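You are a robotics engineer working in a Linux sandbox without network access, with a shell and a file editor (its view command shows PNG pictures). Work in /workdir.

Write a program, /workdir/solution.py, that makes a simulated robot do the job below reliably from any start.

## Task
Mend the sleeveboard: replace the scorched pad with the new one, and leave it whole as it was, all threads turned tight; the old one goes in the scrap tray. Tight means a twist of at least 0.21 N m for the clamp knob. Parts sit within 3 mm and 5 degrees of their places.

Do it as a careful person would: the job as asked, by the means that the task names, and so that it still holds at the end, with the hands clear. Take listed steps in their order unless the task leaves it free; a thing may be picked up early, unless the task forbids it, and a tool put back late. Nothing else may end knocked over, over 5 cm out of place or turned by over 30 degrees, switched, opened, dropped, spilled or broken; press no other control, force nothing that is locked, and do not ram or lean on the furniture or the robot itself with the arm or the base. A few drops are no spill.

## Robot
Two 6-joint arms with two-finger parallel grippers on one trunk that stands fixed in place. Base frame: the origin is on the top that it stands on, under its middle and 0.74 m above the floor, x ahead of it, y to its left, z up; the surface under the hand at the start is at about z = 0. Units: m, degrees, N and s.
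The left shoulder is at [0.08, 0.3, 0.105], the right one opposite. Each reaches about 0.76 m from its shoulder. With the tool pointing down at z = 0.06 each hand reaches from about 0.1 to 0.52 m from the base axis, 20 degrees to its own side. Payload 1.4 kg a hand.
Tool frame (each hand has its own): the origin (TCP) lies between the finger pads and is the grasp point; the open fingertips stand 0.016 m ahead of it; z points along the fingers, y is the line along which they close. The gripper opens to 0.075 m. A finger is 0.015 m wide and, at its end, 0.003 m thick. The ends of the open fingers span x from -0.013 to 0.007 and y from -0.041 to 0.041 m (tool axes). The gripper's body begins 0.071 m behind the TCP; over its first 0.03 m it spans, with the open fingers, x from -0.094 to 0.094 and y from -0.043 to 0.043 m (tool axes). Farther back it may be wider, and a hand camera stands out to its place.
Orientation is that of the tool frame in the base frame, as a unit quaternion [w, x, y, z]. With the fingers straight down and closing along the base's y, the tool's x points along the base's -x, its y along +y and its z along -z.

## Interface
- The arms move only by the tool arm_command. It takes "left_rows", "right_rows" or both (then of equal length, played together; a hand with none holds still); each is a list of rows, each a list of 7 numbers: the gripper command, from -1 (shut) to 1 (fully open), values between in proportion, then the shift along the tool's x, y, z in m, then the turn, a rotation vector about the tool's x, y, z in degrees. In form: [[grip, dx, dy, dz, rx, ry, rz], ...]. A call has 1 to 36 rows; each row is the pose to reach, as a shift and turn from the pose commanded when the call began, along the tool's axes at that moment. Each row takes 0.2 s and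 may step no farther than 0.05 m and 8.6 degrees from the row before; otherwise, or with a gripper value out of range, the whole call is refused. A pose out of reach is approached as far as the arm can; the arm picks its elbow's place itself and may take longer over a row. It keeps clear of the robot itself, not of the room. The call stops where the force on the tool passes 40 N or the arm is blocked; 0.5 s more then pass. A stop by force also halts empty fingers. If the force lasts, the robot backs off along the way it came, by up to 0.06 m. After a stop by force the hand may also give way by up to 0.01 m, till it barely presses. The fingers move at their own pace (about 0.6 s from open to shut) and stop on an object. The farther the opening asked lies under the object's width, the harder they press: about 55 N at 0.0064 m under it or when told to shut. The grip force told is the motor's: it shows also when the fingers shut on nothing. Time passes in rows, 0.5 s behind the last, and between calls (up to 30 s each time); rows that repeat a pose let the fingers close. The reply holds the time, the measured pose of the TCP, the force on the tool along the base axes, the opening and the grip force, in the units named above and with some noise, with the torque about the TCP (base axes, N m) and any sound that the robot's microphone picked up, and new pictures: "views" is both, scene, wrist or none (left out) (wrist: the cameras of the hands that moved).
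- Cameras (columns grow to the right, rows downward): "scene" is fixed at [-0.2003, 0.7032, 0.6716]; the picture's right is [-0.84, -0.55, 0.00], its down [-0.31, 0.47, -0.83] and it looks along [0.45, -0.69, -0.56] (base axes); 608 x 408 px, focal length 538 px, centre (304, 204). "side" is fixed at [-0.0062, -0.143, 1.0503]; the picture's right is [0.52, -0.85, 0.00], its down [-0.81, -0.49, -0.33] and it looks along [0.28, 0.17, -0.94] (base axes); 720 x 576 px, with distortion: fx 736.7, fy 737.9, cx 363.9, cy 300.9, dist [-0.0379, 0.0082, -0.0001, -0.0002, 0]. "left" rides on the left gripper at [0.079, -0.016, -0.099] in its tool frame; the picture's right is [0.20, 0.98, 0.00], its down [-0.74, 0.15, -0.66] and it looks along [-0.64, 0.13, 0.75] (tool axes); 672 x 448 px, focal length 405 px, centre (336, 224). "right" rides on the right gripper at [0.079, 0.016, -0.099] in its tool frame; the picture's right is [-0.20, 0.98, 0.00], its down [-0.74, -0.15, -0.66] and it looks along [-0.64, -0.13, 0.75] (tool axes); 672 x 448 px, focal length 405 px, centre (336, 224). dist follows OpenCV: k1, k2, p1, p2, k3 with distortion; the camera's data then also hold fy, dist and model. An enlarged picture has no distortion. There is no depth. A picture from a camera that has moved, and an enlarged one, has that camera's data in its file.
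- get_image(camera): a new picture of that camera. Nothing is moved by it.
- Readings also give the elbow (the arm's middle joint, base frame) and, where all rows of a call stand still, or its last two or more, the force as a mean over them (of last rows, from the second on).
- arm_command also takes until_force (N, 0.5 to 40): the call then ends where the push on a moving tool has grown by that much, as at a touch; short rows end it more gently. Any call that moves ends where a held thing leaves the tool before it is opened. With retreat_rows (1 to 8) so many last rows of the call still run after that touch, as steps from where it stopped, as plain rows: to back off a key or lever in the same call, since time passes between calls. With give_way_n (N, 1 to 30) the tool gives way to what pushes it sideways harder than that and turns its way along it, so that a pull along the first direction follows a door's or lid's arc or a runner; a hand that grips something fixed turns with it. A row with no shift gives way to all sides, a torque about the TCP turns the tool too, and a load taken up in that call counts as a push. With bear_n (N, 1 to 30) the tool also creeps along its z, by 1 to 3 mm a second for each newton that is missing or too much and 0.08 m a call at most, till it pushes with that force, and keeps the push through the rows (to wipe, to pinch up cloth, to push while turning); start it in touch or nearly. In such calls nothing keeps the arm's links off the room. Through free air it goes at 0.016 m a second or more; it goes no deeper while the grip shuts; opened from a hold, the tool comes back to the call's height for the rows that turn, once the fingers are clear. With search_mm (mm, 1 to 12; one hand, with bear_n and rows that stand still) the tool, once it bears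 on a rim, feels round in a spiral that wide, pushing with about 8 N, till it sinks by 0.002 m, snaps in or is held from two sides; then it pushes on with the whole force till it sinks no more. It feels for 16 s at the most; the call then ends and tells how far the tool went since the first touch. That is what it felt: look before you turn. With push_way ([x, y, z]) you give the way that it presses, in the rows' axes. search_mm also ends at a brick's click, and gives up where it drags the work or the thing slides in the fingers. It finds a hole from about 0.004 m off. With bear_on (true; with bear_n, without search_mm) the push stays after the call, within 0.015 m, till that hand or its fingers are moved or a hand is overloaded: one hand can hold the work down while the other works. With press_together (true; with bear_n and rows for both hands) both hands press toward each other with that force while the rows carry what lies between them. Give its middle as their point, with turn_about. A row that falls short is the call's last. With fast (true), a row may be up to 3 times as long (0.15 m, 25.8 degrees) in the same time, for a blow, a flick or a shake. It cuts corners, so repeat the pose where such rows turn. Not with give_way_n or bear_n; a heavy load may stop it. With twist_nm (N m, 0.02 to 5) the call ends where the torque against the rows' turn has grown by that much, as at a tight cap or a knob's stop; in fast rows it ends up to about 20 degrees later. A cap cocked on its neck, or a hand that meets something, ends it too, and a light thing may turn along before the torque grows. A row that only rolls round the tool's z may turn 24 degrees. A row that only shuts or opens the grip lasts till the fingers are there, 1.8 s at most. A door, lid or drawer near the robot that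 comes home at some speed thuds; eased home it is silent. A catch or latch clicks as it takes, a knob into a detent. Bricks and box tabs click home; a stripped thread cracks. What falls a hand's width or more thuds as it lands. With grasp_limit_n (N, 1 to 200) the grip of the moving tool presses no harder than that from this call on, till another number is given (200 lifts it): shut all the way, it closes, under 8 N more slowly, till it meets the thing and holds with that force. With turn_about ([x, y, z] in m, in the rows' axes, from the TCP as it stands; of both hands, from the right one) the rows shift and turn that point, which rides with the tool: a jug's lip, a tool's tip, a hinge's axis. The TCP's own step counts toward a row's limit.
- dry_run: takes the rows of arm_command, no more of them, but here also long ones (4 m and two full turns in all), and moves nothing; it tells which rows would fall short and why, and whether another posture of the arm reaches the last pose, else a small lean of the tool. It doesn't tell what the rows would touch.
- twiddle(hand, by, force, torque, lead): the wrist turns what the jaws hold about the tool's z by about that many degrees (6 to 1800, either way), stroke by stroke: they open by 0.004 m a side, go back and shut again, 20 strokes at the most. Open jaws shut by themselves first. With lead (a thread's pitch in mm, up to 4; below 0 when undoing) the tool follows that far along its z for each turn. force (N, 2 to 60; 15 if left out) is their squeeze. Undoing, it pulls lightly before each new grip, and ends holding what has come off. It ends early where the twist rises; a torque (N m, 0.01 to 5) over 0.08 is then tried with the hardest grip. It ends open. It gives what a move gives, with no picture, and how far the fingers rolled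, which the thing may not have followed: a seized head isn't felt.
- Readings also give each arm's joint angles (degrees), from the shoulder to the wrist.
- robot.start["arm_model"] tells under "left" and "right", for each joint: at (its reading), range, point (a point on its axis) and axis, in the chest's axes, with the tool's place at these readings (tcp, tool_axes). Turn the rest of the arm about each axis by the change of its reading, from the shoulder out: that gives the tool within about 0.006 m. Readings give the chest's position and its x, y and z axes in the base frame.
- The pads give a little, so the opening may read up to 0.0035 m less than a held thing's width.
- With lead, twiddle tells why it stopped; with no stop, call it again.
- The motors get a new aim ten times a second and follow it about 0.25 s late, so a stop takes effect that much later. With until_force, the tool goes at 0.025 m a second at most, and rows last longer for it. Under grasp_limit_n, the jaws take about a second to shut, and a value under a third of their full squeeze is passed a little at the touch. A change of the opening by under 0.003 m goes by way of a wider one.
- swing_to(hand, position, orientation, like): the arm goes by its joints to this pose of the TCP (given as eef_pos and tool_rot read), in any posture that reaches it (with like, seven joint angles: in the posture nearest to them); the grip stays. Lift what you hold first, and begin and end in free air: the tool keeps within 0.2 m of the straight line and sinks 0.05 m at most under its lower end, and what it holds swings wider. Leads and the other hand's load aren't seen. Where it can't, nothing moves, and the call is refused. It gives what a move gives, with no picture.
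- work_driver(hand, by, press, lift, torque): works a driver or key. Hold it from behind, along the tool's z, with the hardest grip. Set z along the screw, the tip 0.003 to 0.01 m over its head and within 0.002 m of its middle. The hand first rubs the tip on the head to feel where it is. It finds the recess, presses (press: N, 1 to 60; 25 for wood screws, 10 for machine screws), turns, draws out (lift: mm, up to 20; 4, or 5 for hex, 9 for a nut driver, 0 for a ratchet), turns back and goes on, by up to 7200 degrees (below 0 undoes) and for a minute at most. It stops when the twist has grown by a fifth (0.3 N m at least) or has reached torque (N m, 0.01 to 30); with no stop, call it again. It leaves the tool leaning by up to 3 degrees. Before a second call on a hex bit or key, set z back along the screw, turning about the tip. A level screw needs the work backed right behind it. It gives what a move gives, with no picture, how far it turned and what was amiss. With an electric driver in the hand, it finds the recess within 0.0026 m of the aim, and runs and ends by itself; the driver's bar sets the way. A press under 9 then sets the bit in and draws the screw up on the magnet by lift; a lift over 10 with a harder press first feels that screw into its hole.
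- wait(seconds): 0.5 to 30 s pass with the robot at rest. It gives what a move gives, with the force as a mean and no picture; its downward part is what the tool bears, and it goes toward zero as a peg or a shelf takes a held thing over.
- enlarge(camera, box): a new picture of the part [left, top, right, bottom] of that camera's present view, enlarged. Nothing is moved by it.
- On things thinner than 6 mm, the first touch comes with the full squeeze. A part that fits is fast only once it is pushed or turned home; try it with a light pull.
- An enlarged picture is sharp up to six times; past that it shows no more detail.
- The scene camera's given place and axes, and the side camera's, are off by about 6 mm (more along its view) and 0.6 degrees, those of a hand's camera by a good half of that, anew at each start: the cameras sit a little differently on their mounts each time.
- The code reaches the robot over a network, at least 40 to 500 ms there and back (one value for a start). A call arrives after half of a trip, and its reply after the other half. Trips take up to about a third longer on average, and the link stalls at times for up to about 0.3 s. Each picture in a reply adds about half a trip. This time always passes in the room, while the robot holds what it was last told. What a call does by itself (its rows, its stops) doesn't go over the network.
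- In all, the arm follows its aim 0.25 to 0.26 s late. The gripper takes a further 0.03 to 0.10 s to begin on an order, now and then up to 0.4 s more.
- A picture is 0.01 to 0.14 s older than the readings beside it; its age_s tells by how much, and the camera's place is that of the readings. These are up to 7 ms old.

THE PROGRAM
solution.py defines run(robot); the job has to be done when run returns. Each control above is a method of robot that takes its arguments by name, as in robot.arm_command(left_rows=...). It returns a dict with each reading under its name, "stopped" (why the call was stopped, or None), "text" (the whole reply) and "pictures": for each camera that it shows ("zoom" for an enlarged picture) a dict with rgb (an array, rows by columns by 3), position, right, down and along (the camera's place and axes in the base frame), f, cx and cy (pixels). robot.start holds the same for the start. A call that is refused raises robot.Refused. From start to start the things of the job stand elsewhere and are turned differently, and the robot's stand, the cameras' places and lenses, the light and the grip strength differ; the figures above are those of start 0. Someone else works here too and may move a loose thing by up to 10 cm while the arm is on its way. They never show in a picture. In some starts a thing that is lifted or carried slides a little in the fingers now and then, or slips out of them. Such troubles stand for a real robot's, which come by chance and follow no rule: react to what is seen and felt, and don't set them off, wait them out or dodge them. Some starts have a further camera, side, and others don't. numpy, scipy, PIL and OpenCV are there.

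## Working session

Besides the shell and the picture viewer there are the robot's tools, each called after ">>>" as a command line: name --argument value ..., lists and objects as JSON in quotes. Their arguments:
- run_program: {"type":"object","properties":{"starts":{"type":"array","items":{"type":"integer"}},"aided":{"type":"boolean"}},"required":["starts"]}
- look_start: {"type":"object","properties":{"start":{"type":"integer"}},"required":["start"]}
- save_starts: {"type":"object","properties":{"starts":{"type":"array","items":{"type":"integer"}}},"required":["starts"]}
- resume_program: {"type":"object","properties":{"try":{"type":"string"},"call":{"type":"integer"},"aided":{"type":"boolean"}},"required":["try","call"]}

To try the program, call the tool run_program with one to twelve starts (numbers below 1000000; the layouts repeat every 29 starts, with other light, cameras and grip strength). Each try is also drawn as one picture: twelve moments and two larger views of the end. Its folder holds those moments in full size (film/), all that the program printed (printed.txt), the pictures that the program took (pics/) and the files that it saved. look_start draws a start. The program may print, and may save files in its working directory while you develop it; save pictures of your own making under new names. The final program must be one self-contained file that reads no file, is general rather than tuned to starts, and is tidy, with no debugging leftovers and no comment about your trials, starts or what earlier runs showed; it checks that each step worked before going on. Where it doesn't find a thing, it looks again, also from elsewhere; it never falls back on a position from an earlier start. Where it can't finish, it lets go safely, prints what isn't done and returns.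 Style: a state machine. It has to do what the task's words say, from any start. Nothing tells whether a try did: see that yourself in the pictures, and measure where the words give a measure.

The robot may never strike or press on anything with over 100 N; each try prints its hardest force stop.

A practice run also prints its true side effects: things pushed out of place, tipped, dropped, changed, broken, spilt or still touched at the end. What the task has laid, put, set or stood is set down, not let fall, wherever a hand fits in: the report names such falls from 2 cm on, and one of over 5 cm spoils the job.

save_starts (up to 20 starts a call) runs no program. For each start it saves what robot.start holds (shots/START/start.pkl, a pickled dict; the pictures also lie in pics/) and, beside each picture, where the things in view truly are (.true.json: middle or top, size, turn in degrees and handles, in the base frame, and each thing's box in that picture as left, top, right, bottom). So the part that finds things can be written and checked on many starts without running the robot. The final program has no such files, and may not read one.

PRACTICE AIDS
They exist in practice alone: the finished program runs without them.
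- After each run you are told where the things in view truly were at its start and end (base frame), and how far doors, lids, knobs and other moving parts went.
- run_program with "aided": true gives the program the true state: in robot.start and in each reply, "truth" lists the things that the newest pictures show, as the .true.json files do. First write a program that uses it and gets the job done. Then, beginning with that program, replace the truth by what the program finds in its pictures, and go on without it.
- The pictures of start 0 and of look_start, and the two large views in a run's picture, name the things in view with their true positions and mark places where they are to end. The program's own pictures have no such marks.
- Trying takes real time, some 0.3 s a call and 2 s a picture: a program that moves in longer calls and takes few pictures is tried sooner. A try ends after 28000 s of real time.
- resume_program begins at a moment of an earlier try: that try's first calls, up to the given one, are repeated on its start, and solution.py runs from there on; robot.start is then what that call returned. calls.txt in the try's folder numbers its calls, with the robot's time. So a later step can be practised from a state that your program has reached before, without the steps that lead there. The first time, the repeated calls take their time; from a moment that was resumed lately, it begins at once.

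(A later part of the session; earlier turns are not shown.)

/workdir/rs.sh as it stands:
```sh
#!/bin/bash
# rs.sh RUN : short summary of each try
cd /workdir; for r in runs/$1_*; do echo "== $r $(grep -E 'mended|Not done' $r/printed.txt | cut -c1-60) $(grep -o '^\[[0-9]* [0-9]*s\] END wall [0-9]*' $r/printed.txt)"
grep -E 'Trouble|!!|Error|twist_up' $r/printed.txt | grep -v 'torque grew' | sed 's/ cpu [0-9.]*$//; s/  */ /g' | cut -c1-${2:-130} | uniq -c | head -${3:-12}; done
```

>>> run_program --starts '[88,91,93,94,97,98,99,102,103,104,105,95]' --aided true

```text
start 88: the program ran to its end; ended at 2282 s after 1199 calls; force stops 0; side effects: none; picture: runs/018_start88/film.png
truly, at the start (base frame, m): sleeveboard frame middle [0.232, -0.084, 0.06], turned -98.0 degrees; new pad middle [0.431, 0.243, 0.008], turned -97.0 degrees; clamp plate middle [0.218, -0.183, 0.107], turned -98.0 degrees; clamp knob middle [0.222, -0.153, 0.122], turned -98.0 degrees; clamp knob middle [0.214, -0.213, 0.122], turned -98.0 degrees; scorched pad middle [0.231, -0.086, 0.093], turned -98.0 degrees; scrap tray top [0.392, -0.13, 0.004], turned -83.0 degrees; scrap tray middle [0.392, -0.13, 0.013], turned -83.0 degrees; insulating board middle [0.414, -0.484, 0.014], turned -90.0 degrees; mica sheet middle [0.336, -0.493, 0.014], turned -90.0 degrees; plate rest middle [0.373, -0.511, 0.006], turned -90.0 degrees; heating element middle [0.492, -0.493, 0.045], turned -90.0 degrees; pressure plate middle [0.258, -0.484, 0.021], turned -90.0 degrees; sleeveboard leaflet middle [0.603, 0.032, 0.133], turned -89.0 degrees; brass thumb nut middle [0.4, -0.66, 0.017], turned -90.0 degrees; ceramic sleeve middle [0.456, -0.66, 0.03], turned -90.0 degrees
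truly, at the end (base frame, m): sleeveboard frame middle [0.231, -0.084, 0.06], turned -98.0 degrees; new pad middle [0.23, -0.086, 0.093], turned -98.0 degrees; clamp plate middle [0.218, -0.182, 0.107], turned -98.0 degrees; clamp knob middle [0.222, -0.153, 0.122], turned 27.0 degrees; clamp knob middle [0.214, -0.213, 0.122], turned -82.0 degrees; scorched pad middle [0.392, -0.13, 0.012], turned -83.0 degrees; scrap tray top [0.392, -0.13, 0.004], turned -83.0 degrees; pressure plate middle [0.258, -0.484, 0.021], turned -90.0 degrees; mica sheet middle [0.336, -0.493, 0.014], turned -90.0 degrees; plate rest middle [0.373, -0.511, 0.006], turned -90.0 degrees; insulating board middle [0.414, -0.484, 0.014], turned -90.0 degrees; heating element middle [0.492, -0.493, 0.045], turned -90.0 degrees; brass thumb nut middle [0.4, -0.66, 0.017], turned -90.0 degrees; ceramic sleeve middle [0.456, -0.66, 0.03], turned -90.0 degrees; scrap tray middle [0.392, -0.13, 0.013], turned -83.0 degrees; ceramic sleeve middle [0.456, -0.705, 0.03], turned -90.0 degrees

start 91: the program ran to its end; ended at 1433 s after 718 calls; force stops 0; side effects: none; picture: runs/018_start91/film.png
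truly, at the start (base frame, m): sleeveboard frame middle [0.213, -0.074, 0.06], turned -65.0 degrees; new pad middle [0.438, 0.291, 0.008], turned -80.0 degrees; clamp plate middle [0.254, -0.165, 0.107], turned -65.0 degrees; clamp knob middle [0.242, -0.138, 0.122], turned -65.0 degrees; clamp knob middle [0.267, -0.193, 0.122], turned -65.0 degrees; scorched pad middle [0.214, -0.077, 0.093], turned -65.0 degrees; scrap tray top [0.42, -0.203, 0.004], turned -82.0 degrees; scrap tray middle [0.42, -0.203, 0.013], turned -82.0 degrees; insulating board middle [0.414, -0.484, 0.014], turned -90.0 degrees; mica sheet middle [0.336, -0.493, 0.014], turned -90.0 degrees; plate rest middle [0.373, -0.511, 0.006], turned -90.0 degrees; heating element middle [0.492, -0.493, 0.045], turned -90.0 degrees; pressure plate middle [0.258, -0.484, 0.021], turned -90.0 degrees; sleeveboard leaflet middle [0.616, 0.083, 0.133], turned -89.0 degrees; brass thumb nut middle [0.4, -0.66, 0.017], turned -90.0 degrees; ceramic sleeve middle [0.456, -0.66, 0.03], turned -90.0 degrees
truly, at the end (base frame, m): sleeveboard frame middle [0.212, -0.075, 0.06], turned -65.0 degrees; new pad middle [0.214, -0.077, 0.093], turned -65.0 degrees; clamp plate middle [0.254, -0.165, 0.107], turned -65.0 degrees; clamp knob middle [0.242, -0.138, 0.122], turned -6.0 degrees; clamp knob middle [0.267, -0.193, 0.122], turned 59.0 degrees; scorched pad middle [0.422, -0.202, 0.012], turned -82.0 degrees; scrap tray top [0.42, -0.203, 0.004], turned -82.0 degrees; pressure plate middle [0.258, -0.484, 0.021], turned -90.0 degrees; mica sheet middle [0.336, -0.493, 0.014], turned -90.0 degrees; plate rest middle [0.373, -0.511, 0.006], turned -90.0 degrees; insulating board middle [0.414, -0.484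, 0.014], turned -90.0 degrees; heating element middle [0.492, -0.493, 0.045], turned -90.0 degrees; brass thumb nut middle [0.4, -0.66, 0.017], turned -90.0 degrees; scrap tray middle [0.42, -0.203, 0.013], turned -82.0 degrees; ceramic sleeve middle [0.456, -0.66, 0.03], turned -90.0 degrees; ceramic sleeve middle [0.456, -0.705, 0.03], turned -90.0 degrees

start 93: the program ran to its end; ended at 1412 s after 727 calls; force stops 0; side effects: none; picture: runs/018_start93/film.png
truly, at the start (base frame, m): sleeveboard frame middle [0.203, -0.053, 0.06], turned -51.0 degrees; new pad middle [0.438, 0.118, 0.008], turned -95.0 degrees; clamp plate middle [0.266, -0.131, 0.107], turned -51.0 degrees; clamp knob middle [0.247, -0.107, 0.122], turned -51.0 degrees; clamp knob middle [0.285, -0.154, 0.122], turned -51.0 degrees; scorched pad middle [0.205, -0.055, 0.093], turned -51.0 degrees; scrap tray top [0.429, -0.251, 0.004], turned -93.0 degrees; scrap tray middle [0.429, -0.251, 0.013], turned -93.0 degrees; sleeveboard leaflet middle [0.623, -0.11, 0.133], turned -89.0 degrees; insulating board middle [0.414, -0.584, 0.014], turned -90.0 degrees; mica sheet middle [0.336, -0.593, 0.014], turned -90.0 degrees; plate rest middle [0.373, -0.611, 0.006], turned -90.0 degrees; heating element middle [0.492, -0.593, 0.045], turned -90.0 degrees; pressure plate middle [0.258, -0.584, 0.021], turned -90.0 degrees
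truly, at the end (base frame, m): sleeveboard frame middle [0.203, -0.053, 0.06], turned -51.0 degrees; new pad middle [0.204, -0.055, 0.093], turned -51.0 degrees; clamp plate middle [0.267, -0.131, 0.107], turned -51.0 degrees; clamp knob middle [0.247, -0.108, 0.122], turned 36.0 degrees; clamp knob middle [0.285, -0.154, 0.122], turned 179.0 degrees; scorched pad middle [0.432, -0.249, 0.012], turned -93.0 degrees; scrap tray top [0.429, -0.251, 0.004], turned -93.0 degrees; pressure plate middle [0.258, -0.584, 0.021], turned -90.0 degrees; mica sheet middle [0.336, -0.593, 0.014], turned -90.0 degrees; plate rest middle [0.373, -0.611, 0.006], turned -90.0 degrees; insulating board middle [0.414, -0.584, 0.014], turned -90.0 degrees; scrap tray middle [0.429, -0.251, 0.013], turned -93.0 degrees; heating element middle [0.492, -0.593, 0.045], turned -90.0 degrees; brass thumb nut middle [0.4, -0.76, 0.017], turned -90.0 degrees; ceramic sleeve middle [0.456, -0.76, 0.03], turned -90.0 degrees

start 94: the program ran to its end; ended at 1466 s after 623 calls; force stops 0; side effects: none; picture: runs/018_start94/film.png
truly, at the start (base frame, m): sleeveboard frame middle [0.21, -0.039, 0.06], turned -63.0 degrees; new pad middle [0.42, 0.182, 0.008], turned -108.0 degrees; clamp plate middle [0.256, -0.128, 0.107], turned -63.0 degrees; clamp knob middle [0.242, -0.102, 0.122], turned -63.0 degrees; clamp knob middle [0.27, -0.155, 0.122], turned -63.0 degrees; scorched pad middle [0.211, -0.042, 0.093], turned -63.0 degrees; scrap tray top [0.402, -0.266, 0.004], turned -92.0 degrees; scrap tray middle [0.402, -0.266, 0.013], turned -92.0 degrees; sleeveboard leaflet middle [0.624, -0.111, 0.133], turned -86.0 degrees; insulating board middle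 [0.414, -0.584, 0.014], turned -90.0 degrees; mica sheet middle [0.336, -0.593, 0.014], turned -90.0 degrees; plate rest middle [0.373, -0.611, 0.006], turned -90.0 degrees; heating element middle [0.492, -0.593, 0.045], turned -90.0 degrees; pressure plate middle [0.258, -0.584, 0.021], turned -90.0 degrees
truly, at the end (base frame, m): sleeveboard frame middle [0.209, -0.04, 0.06], turned -62.0 degrees; new pad middle [0.42, 0.182, 0.008], turned -108.0 degrees; clamp plate middle [0.256, -0.129, 0.107], turned -62.0 degrees; clamp knob middle [0.332, -0.027, 0.009], turned 40.0 degrees; clamp knob middle [0.271, -0.155, 0.128], turned 59.0 degrees; scorched pad middle [0.209, -0.043, 0.093], turned -61.0 degrees; scrap tray top [0.402, -0.266, 0.004], turned -92.0 degrees; pressure plate middle [0.258, -0.584, 0.021], turned -90.0 degrees; mica sheet middle [0.336, -0.593, 0.014], turned -90.0 degrees; scrap tray middle [0.402, -0.266, 0.013], turned -92.0 degrees; plate rest middle [0.373, -0.611, 0.006], turned -90.0 degrees; insulating board middle [0.414, -0.584, 0.014], turned -90.0 degrees; heating element middle [0.492, -0.593, 0.045], turned -90.0 degrees; brass thumb nut middle [0.4, -0.76, 0.017], turned -90.0 degrees; ceramic sleeve middle [0.456, -0.76, 0.03], turned -90.0 degrees

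start 97: the program ran to its end; ended at 1522 s after 733 calls; force stops 0; side effects: none; picture: runs/018_start97/film.png
truly, at the start (base frame, m): sleeveboard frame middle [0.183, -0.014, 0.06], turned -123.0 degrees; new pad middle [0.351, 0.327, 0.008], turned 13.0 degrees; clamp plate middle [0.129, -0.098, 0.107], turned -123.0 degrees; clamp knob middle [0.145, -0.073, 0.122], turned -123.0 degrees; clamp knob middle [0.112, -0.123, 0.122], turned -123.0 degrees; scorched pad middle [0.182, -0.016, 0.093], turned -123.0 degrees; scrap tray top [0.403, -0.077, 0.004], turned -93.0 degrees; insulating board middle [0.414, -0.484, 0.014], turned -90.0 degrees; mica sheet middle [0.336, -0.493, 0.014], turned -90.0 degrees; plate rest middle [0.373, -0.511, 0.006], turned -90.0 degrees; scrap tray middle [0.403, -0.077, 0.013], turned -93.0 degrees; heating element middle [0.492, -0.493, 0.045], turned -90.0 degrees; sleeveboard leaflet middle [0.635, 0.082, 0.133], turned -92.0 degrees; brass thumb nut middle [0.4, -0.66, 0.017], turned -90.0 degrees; ceramic sleeve middle [0.456, -0.66, 0.03], turned -90.0 degrees; ceramic sleeve middle [0.456, -0.705, 0.03], turned -90.0 degrees
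truly, at the end (base frame, m): sleeveboard frame middle [0.183, -0.014, 0.06], turned -123.0 degrees; new pad middle [0.183, -0.016, 0.093], turned -124.0 degrees; clamp plate middle [0.128, -0.098, 0.107], turned -123.0 degrees; clamp knob middle [0.145, -0.073, 0.122], turned -177.0 degrees; clamp knob middle [0.112, -0.123, 0.122], turned 13.0 degrees; scorched pad middle [0.403, -0.076, 0.012], turned -93.0 degrees; scrap tray top [0.403, -0.077, 0.004], turned -93.0 degrees; pressure plate middle [0.258, -0.484, 0.021], turned -90.0 degrees; mica sheet middle [0.336, -0.493, 0.014], turned -90.0 degrees; plate rest middle [0.373, -0.511, 0.006], turned -90.0 degrees; insulating board middle [0.414, -0.484, 0.014], turned -90.0 degrees; heating element middle [0.492, -0.493, 0.045], turned -90.0 degrees; brass thumb nut middle [0.4, -0.66, 0.017], turned -90.0 degrees; ceramic sleeve middle [0.456, -0.66, 0.03], turned -90.0 degrees; soleplate middle [0.283, -0.755, 0.04], turned -90.0 degrees; ceramic sleeve middle [0.456, -0.705, 0.03], turned -90.0 degrees

start 98: the program ran to its end; ended at 1357 s after 807 calls; force stops 0; side effects: none; picture: runs/018_start98/film.png
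truly, at the start (base frame, m): sleeveboard frame middle [0.265, 0.015, 0.06], turned -99.0 degrees; new pad middle [0.464, 0.314, 0.008], turned -96.0 degrees; clamp plate middle [0.25, -0.084, 0.107], turned -99.0 degrees; clamp knob middle [0.254, -0.054, 0.122], turned -99.0 degrees; clamp knob middle [0.245, -0.113, 0.122], turned -99.0 degrees; scorched pad middle [0.264, 0.013, 0.093], turned -99.0 degrees; scrap tray top [0.432, -0.101, 0.004], turned -96.0 degrees; insulating board middle [0.414, -0.484, 0.014], turned -90.0 degrees; scrap tray middle [0.432, -0.101, 0.013], turned -96.0 degrees; mica sheet middle [0.336, -0.493, 0.014], turned -90.0 degrees; plate rest middle [0.373, -0.511, 0.006], turned -90.0 degrees; heating element middle [0.492, -0.493, 0.045], turned -90.0 degrees; pressure plate middle [0.258, -0.484, 0.021], turned -90.0 degrees; sleeveboard leaflet middle [0.636, 0.082, 0.133], turned -92.0 degrees; brass thumb nut middle [0.4, -0.66, 0.017], turned -90.0 degrees; ceramic sleeve middle [0.456, -0.66, 0.03], turned -90.0 degrees
truly, at the end (base frame, m): sleeveboard frame middle [0.265, 0.015, 0.06], turned -99.0 degrees; new pad middle [0.46, 0.431, 0.008], turned -79.0 degrees; clamp plate middle [0.273, -0.32, 0.006], turned -176.0 degrees; clamp knob middle [0.147, 0.026, 0.009], turned -78.0 degrees; clamp knob middle [0.131, -0.063, 0.009], turned -45.0 degrees; scorched pad middle [0.431, -0.103, 0.012], turned -96.0 degrees; scrap tray top [0.432, -0.101, 0.004], turned -96.0 degrees; pressure plate middle [0.258, -0.484, 0.021], turned -90.0 degrees; mica sheet middle [0.336, -0.493, 0.014], turned -90.0 degrees; plate rest middle [0.373, -0.511, 0.006], turned -90.0 degrees; insulating board middle [0.414, -0.484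, 0.014], turned -90.0 degrees; heating element middle [0.492, -0.493, 0.045], turned -90.0 degrees; brass thumb nut middle [0.4, -0.66, 0.017], turned -90.0 degrees; ceramic sleeve middle [0.456, -0.66, 0.03], turned -90.0 degrees; ceramic sleeve middle [0.456, -0.705, 0.03], turned -90.0 degrees; soleplate middle [0.283, -0.755, 0.04], turned -90.0 degrees

start 99: the program ran to its end; ended at 1535 s after 833 calls; force stops 0; side effects: none; picture: runs/018_start99/film.png
truly, at the start (base frame, m): sleeveboard frame middle [0.226, -0.054, 0.06], turned -120.0 degrees; new pad middle [0.311, 0.28, 0.008], turned 14.0 degrees; clamp plate middle [0.177, -0.141, 0.107], turned -120.0 degrees; clamp knob middle [0.191, -0.115, 0.122], turned -120.0 degrees; clamp knob middle [0.162, -0.167, 0.122], turned -120.0 degrees; scorched pad middle [0.225, -0.056, 0.093], turned -120.0 degrees; scrap tray top [0.463, -0.035, 0.004], turned -93.0 degrees; insulating board middle [0.414, -0.384, 0.014], turned -90.0 degrees; mica sheet middle [0.336, -0.393, 0.014], turned -90.0 degrees; plate rest middle [0.373, -0.411, 0.006], turned -90.0 degrees; heating element middle [0.492, -0.393, 0.045], turned -90.0 degrees; pressure plate middle [0.258, -0.384, 0.021], turned -90.0 degrees; brass thumb nut middle [0.4, -0.56, 0.017], turned -90.0 degrees; ceramic sleeve middle [0.456, -0.56, 0.03], turned -90.0 degrees; scrap tray middle [0.463, -0.035, 0.013], turned -93.0 degrees; sleeveboard leaflet middle [0.646, 0.136, 0.133], turned -89.0 degrees
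truly, at the end (base frame, m): sleeveboard frame middle [0.226, -0.054, 0.06], turned -120.0 degrees; new pad middle [0.225, -0.056, 0.093], turned -120.0 degrees; clamp plate middle [0.177, -0.141, 0.107], turned -120.0 degrees; clamp knob middle [0.162, -0.167, 0.122], turned -30.0 degrees; scorched pad middle [0.464, -0.035, 0.012], turned -93.0 degrees; scrap tray top [0.463, -0.035, 0.004], turned -93.0 degrees; pressure plate middle [0.258, -0.384, 0.021], turned -90.0 degrees; mica sheet middle [0.336, -0.393, 0.014], turned -90.0 degrees; plate rest middle [0.373, -0.411, 0.006], turned -90.0 degrees; insulating board middle [0.414, -0.384, 0.014], turned -90.0 degrees; brass thumb nut middle [0.4, -0.56, 0.017], turned -90.0 degrees; ceramic sleeve middle [0.456, -0.56, 0.03], turned -90.0 degrees; heating element middle [0.492, -0.393, 0.045], turned -90.0 degrees; soleplate middle [0.283, -0.655, 0.04], turned -90.0 degrees; ceramic sleeve middle [0.456, -0.605, 0.03], turned -90.0 degrees; parts board middle [0.428, -0.66, 0.012], turned -90.0 degrees

start 102: the program ran to its end; ended at 1930 s after 982 calls; force stops 1, the hardest at 40 N; side effects: none; picture: runs/018_start102/film.png
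truly, at the start (base frame, m): sleeveboard frame middle [0.235, 0.152, 0.06], turned -80.0 degrees; new pad middle [0.41, 0.245, 0.008], turned 89.0 degrees; clamp plate middle [0.253, 0.054, 0.107], turned -80.0 degrees; clamp knob middle [0.247, 0.083, 0.122], turned -80.0 degrees; clamp knob middle [0.258, 0.024, 0.122], turned -80.0 degrees; scorched pad middle [0.235, 0.15, 0.093], turned -80.0 degrees; scrap tray top [0.399, -0.203, 0.004], turned -92.0 degrees; scrap tray middle [0.399, -0.203, 0.013], turned -92.0 degrees; insulating board middle [0.414, -0.484, 0.014], turned -90.0 degrees; mica sheet middle [0.336, -0.493, 0.014], turned -90.0 degrees; plate rest middle [0.373, -0.511, 0.006], turned -90.0 degrees; heating element middle [0.492, -0.493, 0.045], turned -90.0 degrees; pressure plate middle [0.258, -0.484, 0.021], turned -90.0 degrees; sleeveboard leaflet middle [0.605, -0.004, 0.133], turned -91.0 degrees; brass thumb nut middle [0.4, -0.66, 0.017], turned -90.0 degrees; ceramic sleeve middle [0.456, -0.66, 0.03], turned -90.0 degrees
truly, at the end (base frame, m): sleeveboard frame middle [0.257, 0.201, 0.06], turned -78.0 degrees; new pad middle [0.259, 0.2, 0.093], turned -79.0 degrees; clamp plate middle [0.278, 0.103, 0.107], turned -79.0 degrees; clamp knob middle [0.271, 0.132, 0.122], turned -17.0 degrees; clamp knob middle [0.284, 0.074, 0.122], turned 160.0 degrees; scorched pad middle [0.4, -0.203, 0.012], turned -93.0 degrees; scrap tray top [0.399, -0.203, 0.004], turned -92.0 degrees; pressure plate middle [0.258, -0.484, 0.021], turned -90.0 degrees; mica sheet middle [0.336, -0.493, 0.014], turned -90.0 degrees; plate rest middle [0.373, -0.511, 0.006], turned -90.0 degrees; insulating board middle [0.414, -0.484, 0.014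], turned -90.0 degrees; heating element middle [0.492, -0.493, 0.045], turned -90.0 degrees; scrap tray middle [0.399, -0.203, 0.013], turned -92.0 degrees; brass thumb nut middle [0.4, -0.66, 0.017], turned -90.0 degrees; ceramic sleeve middle [0.456, -0.66, 0.03], turned -90.0 degrees; ceramic sleeve middle [0.456, -0.705, 0.03], turned -90.0 degrees

start 103: the program ran to its end; ended at 1470 s after 784 calls; force stops 0; side effects: none; picture: runs/018_start103/film.png
truly, at the start (base frame, m): sleeveboard frame middle [0.203, -0.067, 0.06], turned -86.0 degrees; new pad middle [0.281, 0.374, 0.008], turned 93.0 degrees; clamp plate middle [0.21, -0.167, 0.107], turned -86.0 degrees; clamp knob middle [0.208, -0.137, 0.122], turned -86.0 degrees; clamp knob middle [0.212, -0.197, 0.122], turned -86.0 degrees; scorched pad middle [0.203, -0.07, 0.093], turned -86.0 degrees; scrap tray top [0.365, -0.154, 0.004], turned -87.0 degrees; scrap tray middle [0.365, -0.154, 0.013], turned -87.0 degrees; insulating board middle [0.414, -0.484, 0.014], turned -90.0 degrees; mica sheet middle [0.336, -0.493, 0.014], turned -90.0 degrees; plate rest middle [0.373, -0.511, 0.006], turned -90.0 degrees; heating element middle [0.492, -0.493, 0.045], turned -90.0 degrees; pressure plate middle [0.258, -0.484, 0.021], turned -90.0 degrees; sleeveboard leaflet middle [0.612, 0.089, 0.133], turned -89.0 degrees; brass thumb nut middle [0.4, -0.66, 0.017], turned -90.0 degrees; ceramic sleeve middle [0.456, -0.66, 0.03], turned -90.0 degrees
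truly, at the end (base frame, m): sleeveboard frame middle [0.204, -0.068, 0.06], turned -86.0 degrees; new pad middle [0.205, -0.07, 0.093], turned -87.0 degrees; clamp plate middle [0.211, -0.168, 0.107], turned -86.0 degrees; clamp knob middle [0.208, -0.138, 0.122], turned -42.0 degrees; clamp knob middle [0.212, -0.197, 0.122], turned 83.0 degrees; scorched pad middle [0.367, -0.155, 0.012], turned -87.0 degrees; scrap tray top [0.365, -0.154, 0.004], turned -87.0 degrees; pressure plate middle [0.258, -0.484, 0.021], turned -90.0 degrees; mica sheet middle [0.336, -0.493, 0.014], turned -90.0 degrees; plate rest middle [0.373, -0.511, 0.006], turned -90.0 degrees; insulating board middle [0.414, -0.484, 0.014], turned -90.0 degrees; heating element middle [0.492, -0.493, 0.045], turned -90.0 degrees; brass thumb nut middle [0.4, -0.66, 0.017], turned -90.0 degrees; ceramic sleeve middle [0.456, -0.66, 0.03], turned -90.0 degrees; scrap tray middle [0.365, -0.154, 0.013], turned -87.0 degrees; soleplate middle [0.283, -0.755, 0.04], turned -90.0 degrees

start 104: the program ran to its end; ended at 1630 s after 830 calls; force stops 0; side effects: none; picture: runs/018_start104/film.png
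truly, at the start (base frame, m): sleeveboard frame middle [0.199, -0.05, 0.06], turned -111.0 degrees; new pad middle [0.421, 0.367, 0.008], turned -96.0 degrees; clamp plate middle [0.164, -0.144, 0.107], turned -111.0 degrees; clamp knob middle [0.174, -0.116, 0.122], turned -111.0 degrees; clamp knob middle [0.153, -0.172, 0.122], turned -111.0 degrees; scorched pad middle [0.198, -0.053, 0.093], turned -111.0 degrees; scrap tray top [0.442, -0.138, 0.004], turned -89.0 degrees; scrap tray middle [0.442, -0.138, 0.013], turned -89.0 degrees; insulating board middle [0.414, -0.484, 0.014], turned -90.0 degrees; mica sheet middle [0.336, -0.493, 0.014], turned -90.0 degrees; plate rest middle [0.373, -0.511, 0.006], turned -90.0 degrees; heating element middle [0.492, -0.493, 0.045], turned -90.0 degrees; pressure plate middle [0.258, -0.484, 0.021], turned -90.0 degrees; sleeveboard leaflet middle [0.632, 0.103, 0.133], turned -91.0 degrees
truly, at the end (base frame, m): sleeveboard frame middle [0.199, -0.051, 0.06], turned -111.0 degrees; new pad middle [0.199, -0.054, 0.093], turned -111.0 degrees; clamp plate middle [0.164, -0.145, 0.107], turned -111.0 degrees; clamp knob middle [0.174, -0.116, 0.122], turned 3.0 degrees; clamp knob middle [0.153, -0.172, 0.122], turned -1.0 degrees; scorched pad middle [0.442, -0.138, 0.012], turned -90.0 degrees; scrap tray top [0.442, -0.138, 0.004], turned -89.0 degrees; pressure plate middle [0.258, -0.484, 0.021], turned -90.0 degrees; mica sheet middle [0.336, -0.493, 0.014], turned -90.0 degrees; plate rest middle [0.373, -0.511, 0.006], turned -90.0 degrees; insulating board middle [0.414, -0.484, 0.014], turned -90.0 degrees; heating element middle [0.492, -0.493, 0.045], turned -90.0 degrees; brass thumb nut middle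 [0.4, -0.66, 0.017], turned -90.0 degrees; ceramic sleeve middle [0.456, -0.66, 0.03], turned -90.0 degrees; scrap tray middle [0.442, -0.138, 0.013], turned -89.0 degrees; ceramic sleeve middle [0.456, -0.705, 0.03], turned -90.0 degrees

start 105: the program ran to its end; ended at 1771 s after 782 calls; force stops 0; side effects: none; picture: runs/018_start105/film.png
truly, at the start (base frame, m): sleeveboard frame middle [0.132, 0.034, 0.06], turned -94.0 degrees; new pad middle [0.307, 0.344, 0.008], turned 67.0 degrees; clamp plate middle [0.125, -0.065, 0.107], turned -94.0 degrees; clamp knob middle [0.127, -0.035, 0.122], turned -94.0 degrees; clamp knob middle [0.122, -0.095, 0.122], turned -94.0 degrees; scorched pad middle [0.132, 0.032, 0.093], turned -94.0 degrees; scrap tray top [0.342, -0.052, 0.004], turned -100.0 degrees; insulating board middle [0.364, -0.434, 0.014], turned -90.0 degrees; heating element middle [0.442, -0.443, 0.045], turned -90.0 degrees; plate rest middle [0.323, -0.461, 0.006], turned -90.0 degrees; mica sheet middle [0.286, -0.443, 0.014], turned -90.0 degrees; pressure plate middle [0.208, -0.434, 0.021], turned -90.0 degrees; scrap tray middle [0.342, -0.052, 0.013], turned -100.0 degrees; sleeveboard leaflet middle [0.554, -0.035, 0.133], turned -89.0 degrees; ceramic sleeve middle [0.406, -0.61, 0.03], turned -90.0 degrees; brass thumb nut middle [0.35, -0.61, 0.017], turned -90.0 degrees
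truly, at the end (base frame, m): sleeveboard frame middle [0.133, 0.034, 0.06], turned -94.0 degrees; new pad middle [0.133, 0.032, 0.093], turned -94.0 degrees; clamp plate middle [0.126, -0.066, 0.107], turned -94.0 degrees; clamp knob middle [0.128, -0.036, 0.122], turned -41.0 degrees; clamp knob middle [0.123, -0.096, 0.122], turned 46.0 degrees; scorched pad middle [0.342, -0.051, 0.012], turned -100.0 degrees; scrap tray top [0.342, -0.052, 0.004], turned -100.0 degrees; pressure plate middle [0.208, -0.434, 0.021], turned -90.0 degrees; mica sheet middle [0.286, -0.443, 0.014], turned -90.0 degrees; plate rest middle [0.323, -0.461, 0.006], turned -90.0 degrees; insulating board middle [0.364, -0.434, 0.014], turned -90.0 degrees; heating element middle [0.442, -0.443, 0.045], turned -90.0 degrees; brass thumb nut middle [0.35, -0.61, 0.017], turned -90.0 degrees; ceramic sleeve middle [0.406, -0.61, 0.03], turned -90.0 degrees; ceramic sleeve middle [0.406, -0.655, 0.03], turned -90.0 degrees; soleplate middle [0.233, -0.705, 0.04], turned -90.0 degrees

start 95: the program ran to its end; ended at 1296 s after 721 calls; force stops 0; side effects: none; picture: runs/018_start95/film.png
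truly, at the start (base frame, m): sleeveboard frame middle [0.234, 0.188, 0.06], turned -101.0 degrees; new pad middle [0.121, 0.507, 0.008], turned -147.0 degrees; clamp plate middle [0.215, 0.09, 0.107], turned -101.0 degrees; clamp knob middle [0.22, 0.119, 0.122], turned -101.0 degrees; clamp knob middle [0.209, 0.06, 0.122], turned -101.0 degrees; scorched pad middle [0.233, 0.186, 0.093], turned -101.0 degrees; scrap tray top [0.383, 0.22, 0.004], turned -90.0 degrees; ceramic sleeve middle [0.406, -0.31, 0.03], turned -90.0 degrees; ceramic sleeve middle [0.406, -0.355, 0.03], turned -90.0 degrees; brass thumb nut middle [0.35, -0.31, 0.017], turned -90.0 degrees; scrap tray middle [0.383, 0.22, 0.013], turned -90.0 degrees; parts board middle [0.378, -0.41, 0.012], turned -90.0 degrees; heating element middle [0.442, -0.143, 0.045], turned -90.0 degrees; insulating board middle [0.364, -0.134, 0.014], turned -90.0 degrees; plate rest middle [0.323, -0.161, 0.006], turned -90.0 degrees; mica sheet middle [0.286, -0.143, 0.014], turned -90.0 degrees
truly, at the end (base frame, m): sleeveboard frame middle [0.233, 0.188, 0.06], turned -101.0 degrees; new pad middle [0.233, 0.186, 0.093], turned -101.0 degrees; clamp plate middle [0.214, 0.09, 0.107], turned -101.0 degrees; clamp knob middle [0.22, 0.119, 0.122], turned -7.0 degrees; clamp knob middle [0.209, 0.06, 0.122], turned -47.0 degrees; scorched pad middle [0.384, 0.218, 0.012], turned 90.0 degrees; scrap tray top [0.383, 0.22, 0.004], turned -90.0 degrees; soleplate middle [0.233, -0.405, 0.04], turned -90.0 degrees; parts board middle [0.378, -0.41, 0.012], turned -90.0 degrees; brass thumb nut middle [0.35, -0.31, 0.017], turned -90.0 degrees; ceramic sleeve middle [0.406, -0.355, 0.03], turned -90.0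 degrees; ceramic sleeve middle [0.406, -0.31, 0.03], turned -90.0 degrees; scrap tray middle [0.383, 0.22, 0.013], turned -90.0 degrees; steel cover middle [0.223, -0.686, 0.019], turned -90.0 degrees; iron body middle [0.328, -0.686, 0.006], turned -90.0 degrees; mica sheet middle [0.286, -0.143, 0.014], turned -90.0 degrees
```

```bash
cd /workdir
./rs.sh 018 125 9 | grep -v 'twist_up True' | sed 's/; the commanded pose.*//'
```

```text
== runs/018_start102 The sleeveboard is mended. [982 1930s] END wall 2575
      1 Trouble: the right hand does not get to its place.
      1 Trouble: something is in the way under the second knob.
      1 [834 1612s] !! stopped in row 8 (right hand): the force on the tool passed its limit at 40 N (the readings are from after the
      1 Trouble: the second knob does not turn: stopped in row 8 (right hand): the force on the tool passed its limit at 40 N (the re
      1 [857 1668s] !! stopped in row 14 (right hand): the held thing left the tool
      1 Trouble: the second knob does not turn: stopped in row 14 (right hand): the held thing left the tool
      1 [886 1742s] !! stopped in row 14 (right hand): the held thing left the tool
      1 Trouble: the second knob does not turn: stopped in row 14 (right hand): the held thing left the tool
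== runs/018_start103 The sleeveboard is mended. [784 1470s] END wall 2127
      2 Trouble: the hand cannot put the new pad down as it holds it.
      1 Trouble: the left hand does not get to its place.
== runs/018_start104 The sleeveboard is mended. [830 1630s] END wall 2420
      1 [369 755s] !! None ] | left joints allow a turn about the tool's z of: [0.0, 0.0] | chest position: [0.0001, 0.0001, 0.1049] 
      4 Trouble: the left hand does not get to its place.
      1 Trouble: the plate is not seen where it was.
== runs/018_start105 The sleeveboard is mended. [782 1771s] END wall 2439
      1 Trouble: the left hand does not get to its place.
      1 Trouble: the hand cannot put the new pad down as it holds it.
== runs/018_start88 The sleeveboard is mended. [1199 2281s] END wall 2839
      1 [270 602s] !! stopped in row 9 (right hand): the held thing left the tool
      1 Trouble: the right hand could not be lifted: stopped in row 9 (right hand): the held thing left the tool
      1 Trouble: the left hand does not get to its place.
      1 Trouble: the hand cannot put the new pad down as it holds it.
      1 [461 906s] !! stopped in row 14 (left hand): the held thing left the tool
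      1 Trouble: the left hand could not be lifted: stopped in row 14 (left hand): the held thing left the tool
      1 Trouble: the left hand does not get to its place.
      1 Trouble: the hand cannot put the new pad down as it holds it.
      1 Trouble: the left hand does not get to its place.
== runs/018_start91 The sleeveboard is mended. [718 1433s] END wall 2129
== runs/018_start93 The sleeveboard is mended. [727 1412s] END wall 2083
== runs/018_start94 Not done: the old pad is not in its place; the new pad is no [623 1466s] END wall 1917
      1 [271 690s] !! stopped in row 10 (right hand): the held thing left the tool
      1 Trouble: the second knob does not turn: stopped in row 10 (right hand): the held thing left the tool
      1 [298 748s] !! stopped in row 13 (right hand): the held thing left the tool
      1 Trouble: the second knob does not turn: stopped in row 13 (right hand): the held thing left the tool
      1 [328 811s] !! stopped in row 13 (right hand): the held thing left the tool
      1 Trouble: the second knob does not turn: stopped in row 13 (right hand): the held thing left the tool
      1 [348 857s] !! stopped in row 10 (right hand): the held thing left the tool
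      1 Trouble: the second knob does not turn: stopped in row 10 (right hand): the held thing left the tool
      1 [370 908s] !! stopped in row 10 (right hand): the held thing left the tool
== runs/018_start95 The sleeveboard is mended. [721 1296s] END wall 1923
== runs/018_start97 The sleeveboard is mended. [733 1522s] END wall 2311
== runs/018_start98 Not done: the new pad is not in its place; the plate is not  [807 1357s] END wall 1800
      1 Trouble: the left hand does not get to its place.
      1 Trouble: the hand cannot put the new pad down as it holds it.
      1 [444 814s] !! None ] | left joints allow a turn about the tool's z of: [30.0, -30.0] | chest position: [-0.0, -0.0001, 0.1049
      1 [445 814s] !! None ] | left joints allow a turn about the tool's z of: [10.0, -30.0] | chest position: [-0.0, -0.0001, 0.1049
      1 Trouble: the left hand does not get to its place.
      1 [500 890s] !! None | left joints allow a turn about the tool's z of: [80.0, -10.0] | chest position: [-0.0, -0.0001, 0.1049] 
      2 Trouble: the left hand does not get to its place.
      1 Trouble: the hand cannot put the new pad down as it holds it.
      1 [563 994s] !! None ] | left joints allow a turn about the tool's z of: [30.0, -30.0] | chest position: [-0.0, -0.0001, 0.1049
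== runs/018_start99 The sleeveboard is mended. [833 1535s] END wall 2250
      1 Trouble: something is in the way under the old pad.
```

```bash
cd /workdir && wc -l src/* && cat build.sh rs.sh ed.py && ls runs | tail -20
```

```text
   14 src/00_head.py
  213 src/10_geom.py
  205 src/20_vision.py
   58 src/30_chain.py
  108 src/40_world.py
  156 src/50_arm.py
  265 src/60_eyes.py
  284 src/70_plan.py
  259 src/80_hands.py
  154 src/85_knobs.py
  222 src/88_job.py
 1938 total
#!/bin/bash
cd /workdir; cat src/[0-8]*.py > lib.py
#!/bin/bash
# rs.sh RUN : short summary of each try
cd /workdir; for r in runs/$1_*; do echo "== $r $(grep -E 'mended|Not done' $r/printed.txt | cut -c1-60) $(grep -o '^\[[0-9]* [0-9]*s\] END wall [0-9]*' $r/printed.txt)"
grep -E 'Trouble|!!|Error|twist_up' $r/printed.txt | grep -v 'torque grew' | sed 's/ cpu [0-9.]*$//; s/  */ /g' | cut -c1-${2:-130} | uniq -c | head -${3:-12}; done
def sub(f,a,b):
    f='/workdir/src/'+{p[:2]:p for p in __import__('os').listdir('/workdir/src')}[str(f)]
    s=open(f).read();assert s.count(a)==1,(f,a,s.count(a));open(f,'w').write(s.replace(a,b))
def between(f,a,z,b):
    "replace from the start of a up to (not including) z"
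    f='/workdir/src/'+{p[:2]:p for p in __import__('os').listdir('/workdir/src')}[str(f)]
    s=open(f).read();assert s.count(a)==1,(f,a,s.count(a));i=s.index(a);j=s.index(z,i+1) if z else len(s);open(f,'w').write(s[:i]+b+s[j:])
016_start22
016_start8
017_start3
017_start9
018_start102
018_start103
018_start104
018_start105
018_start88
018_start91
018_start93
018_start94
018_start95
018_start97
018_start98
018_start99
x13_start14
x13_start2
x13_start5
x13_start9
```

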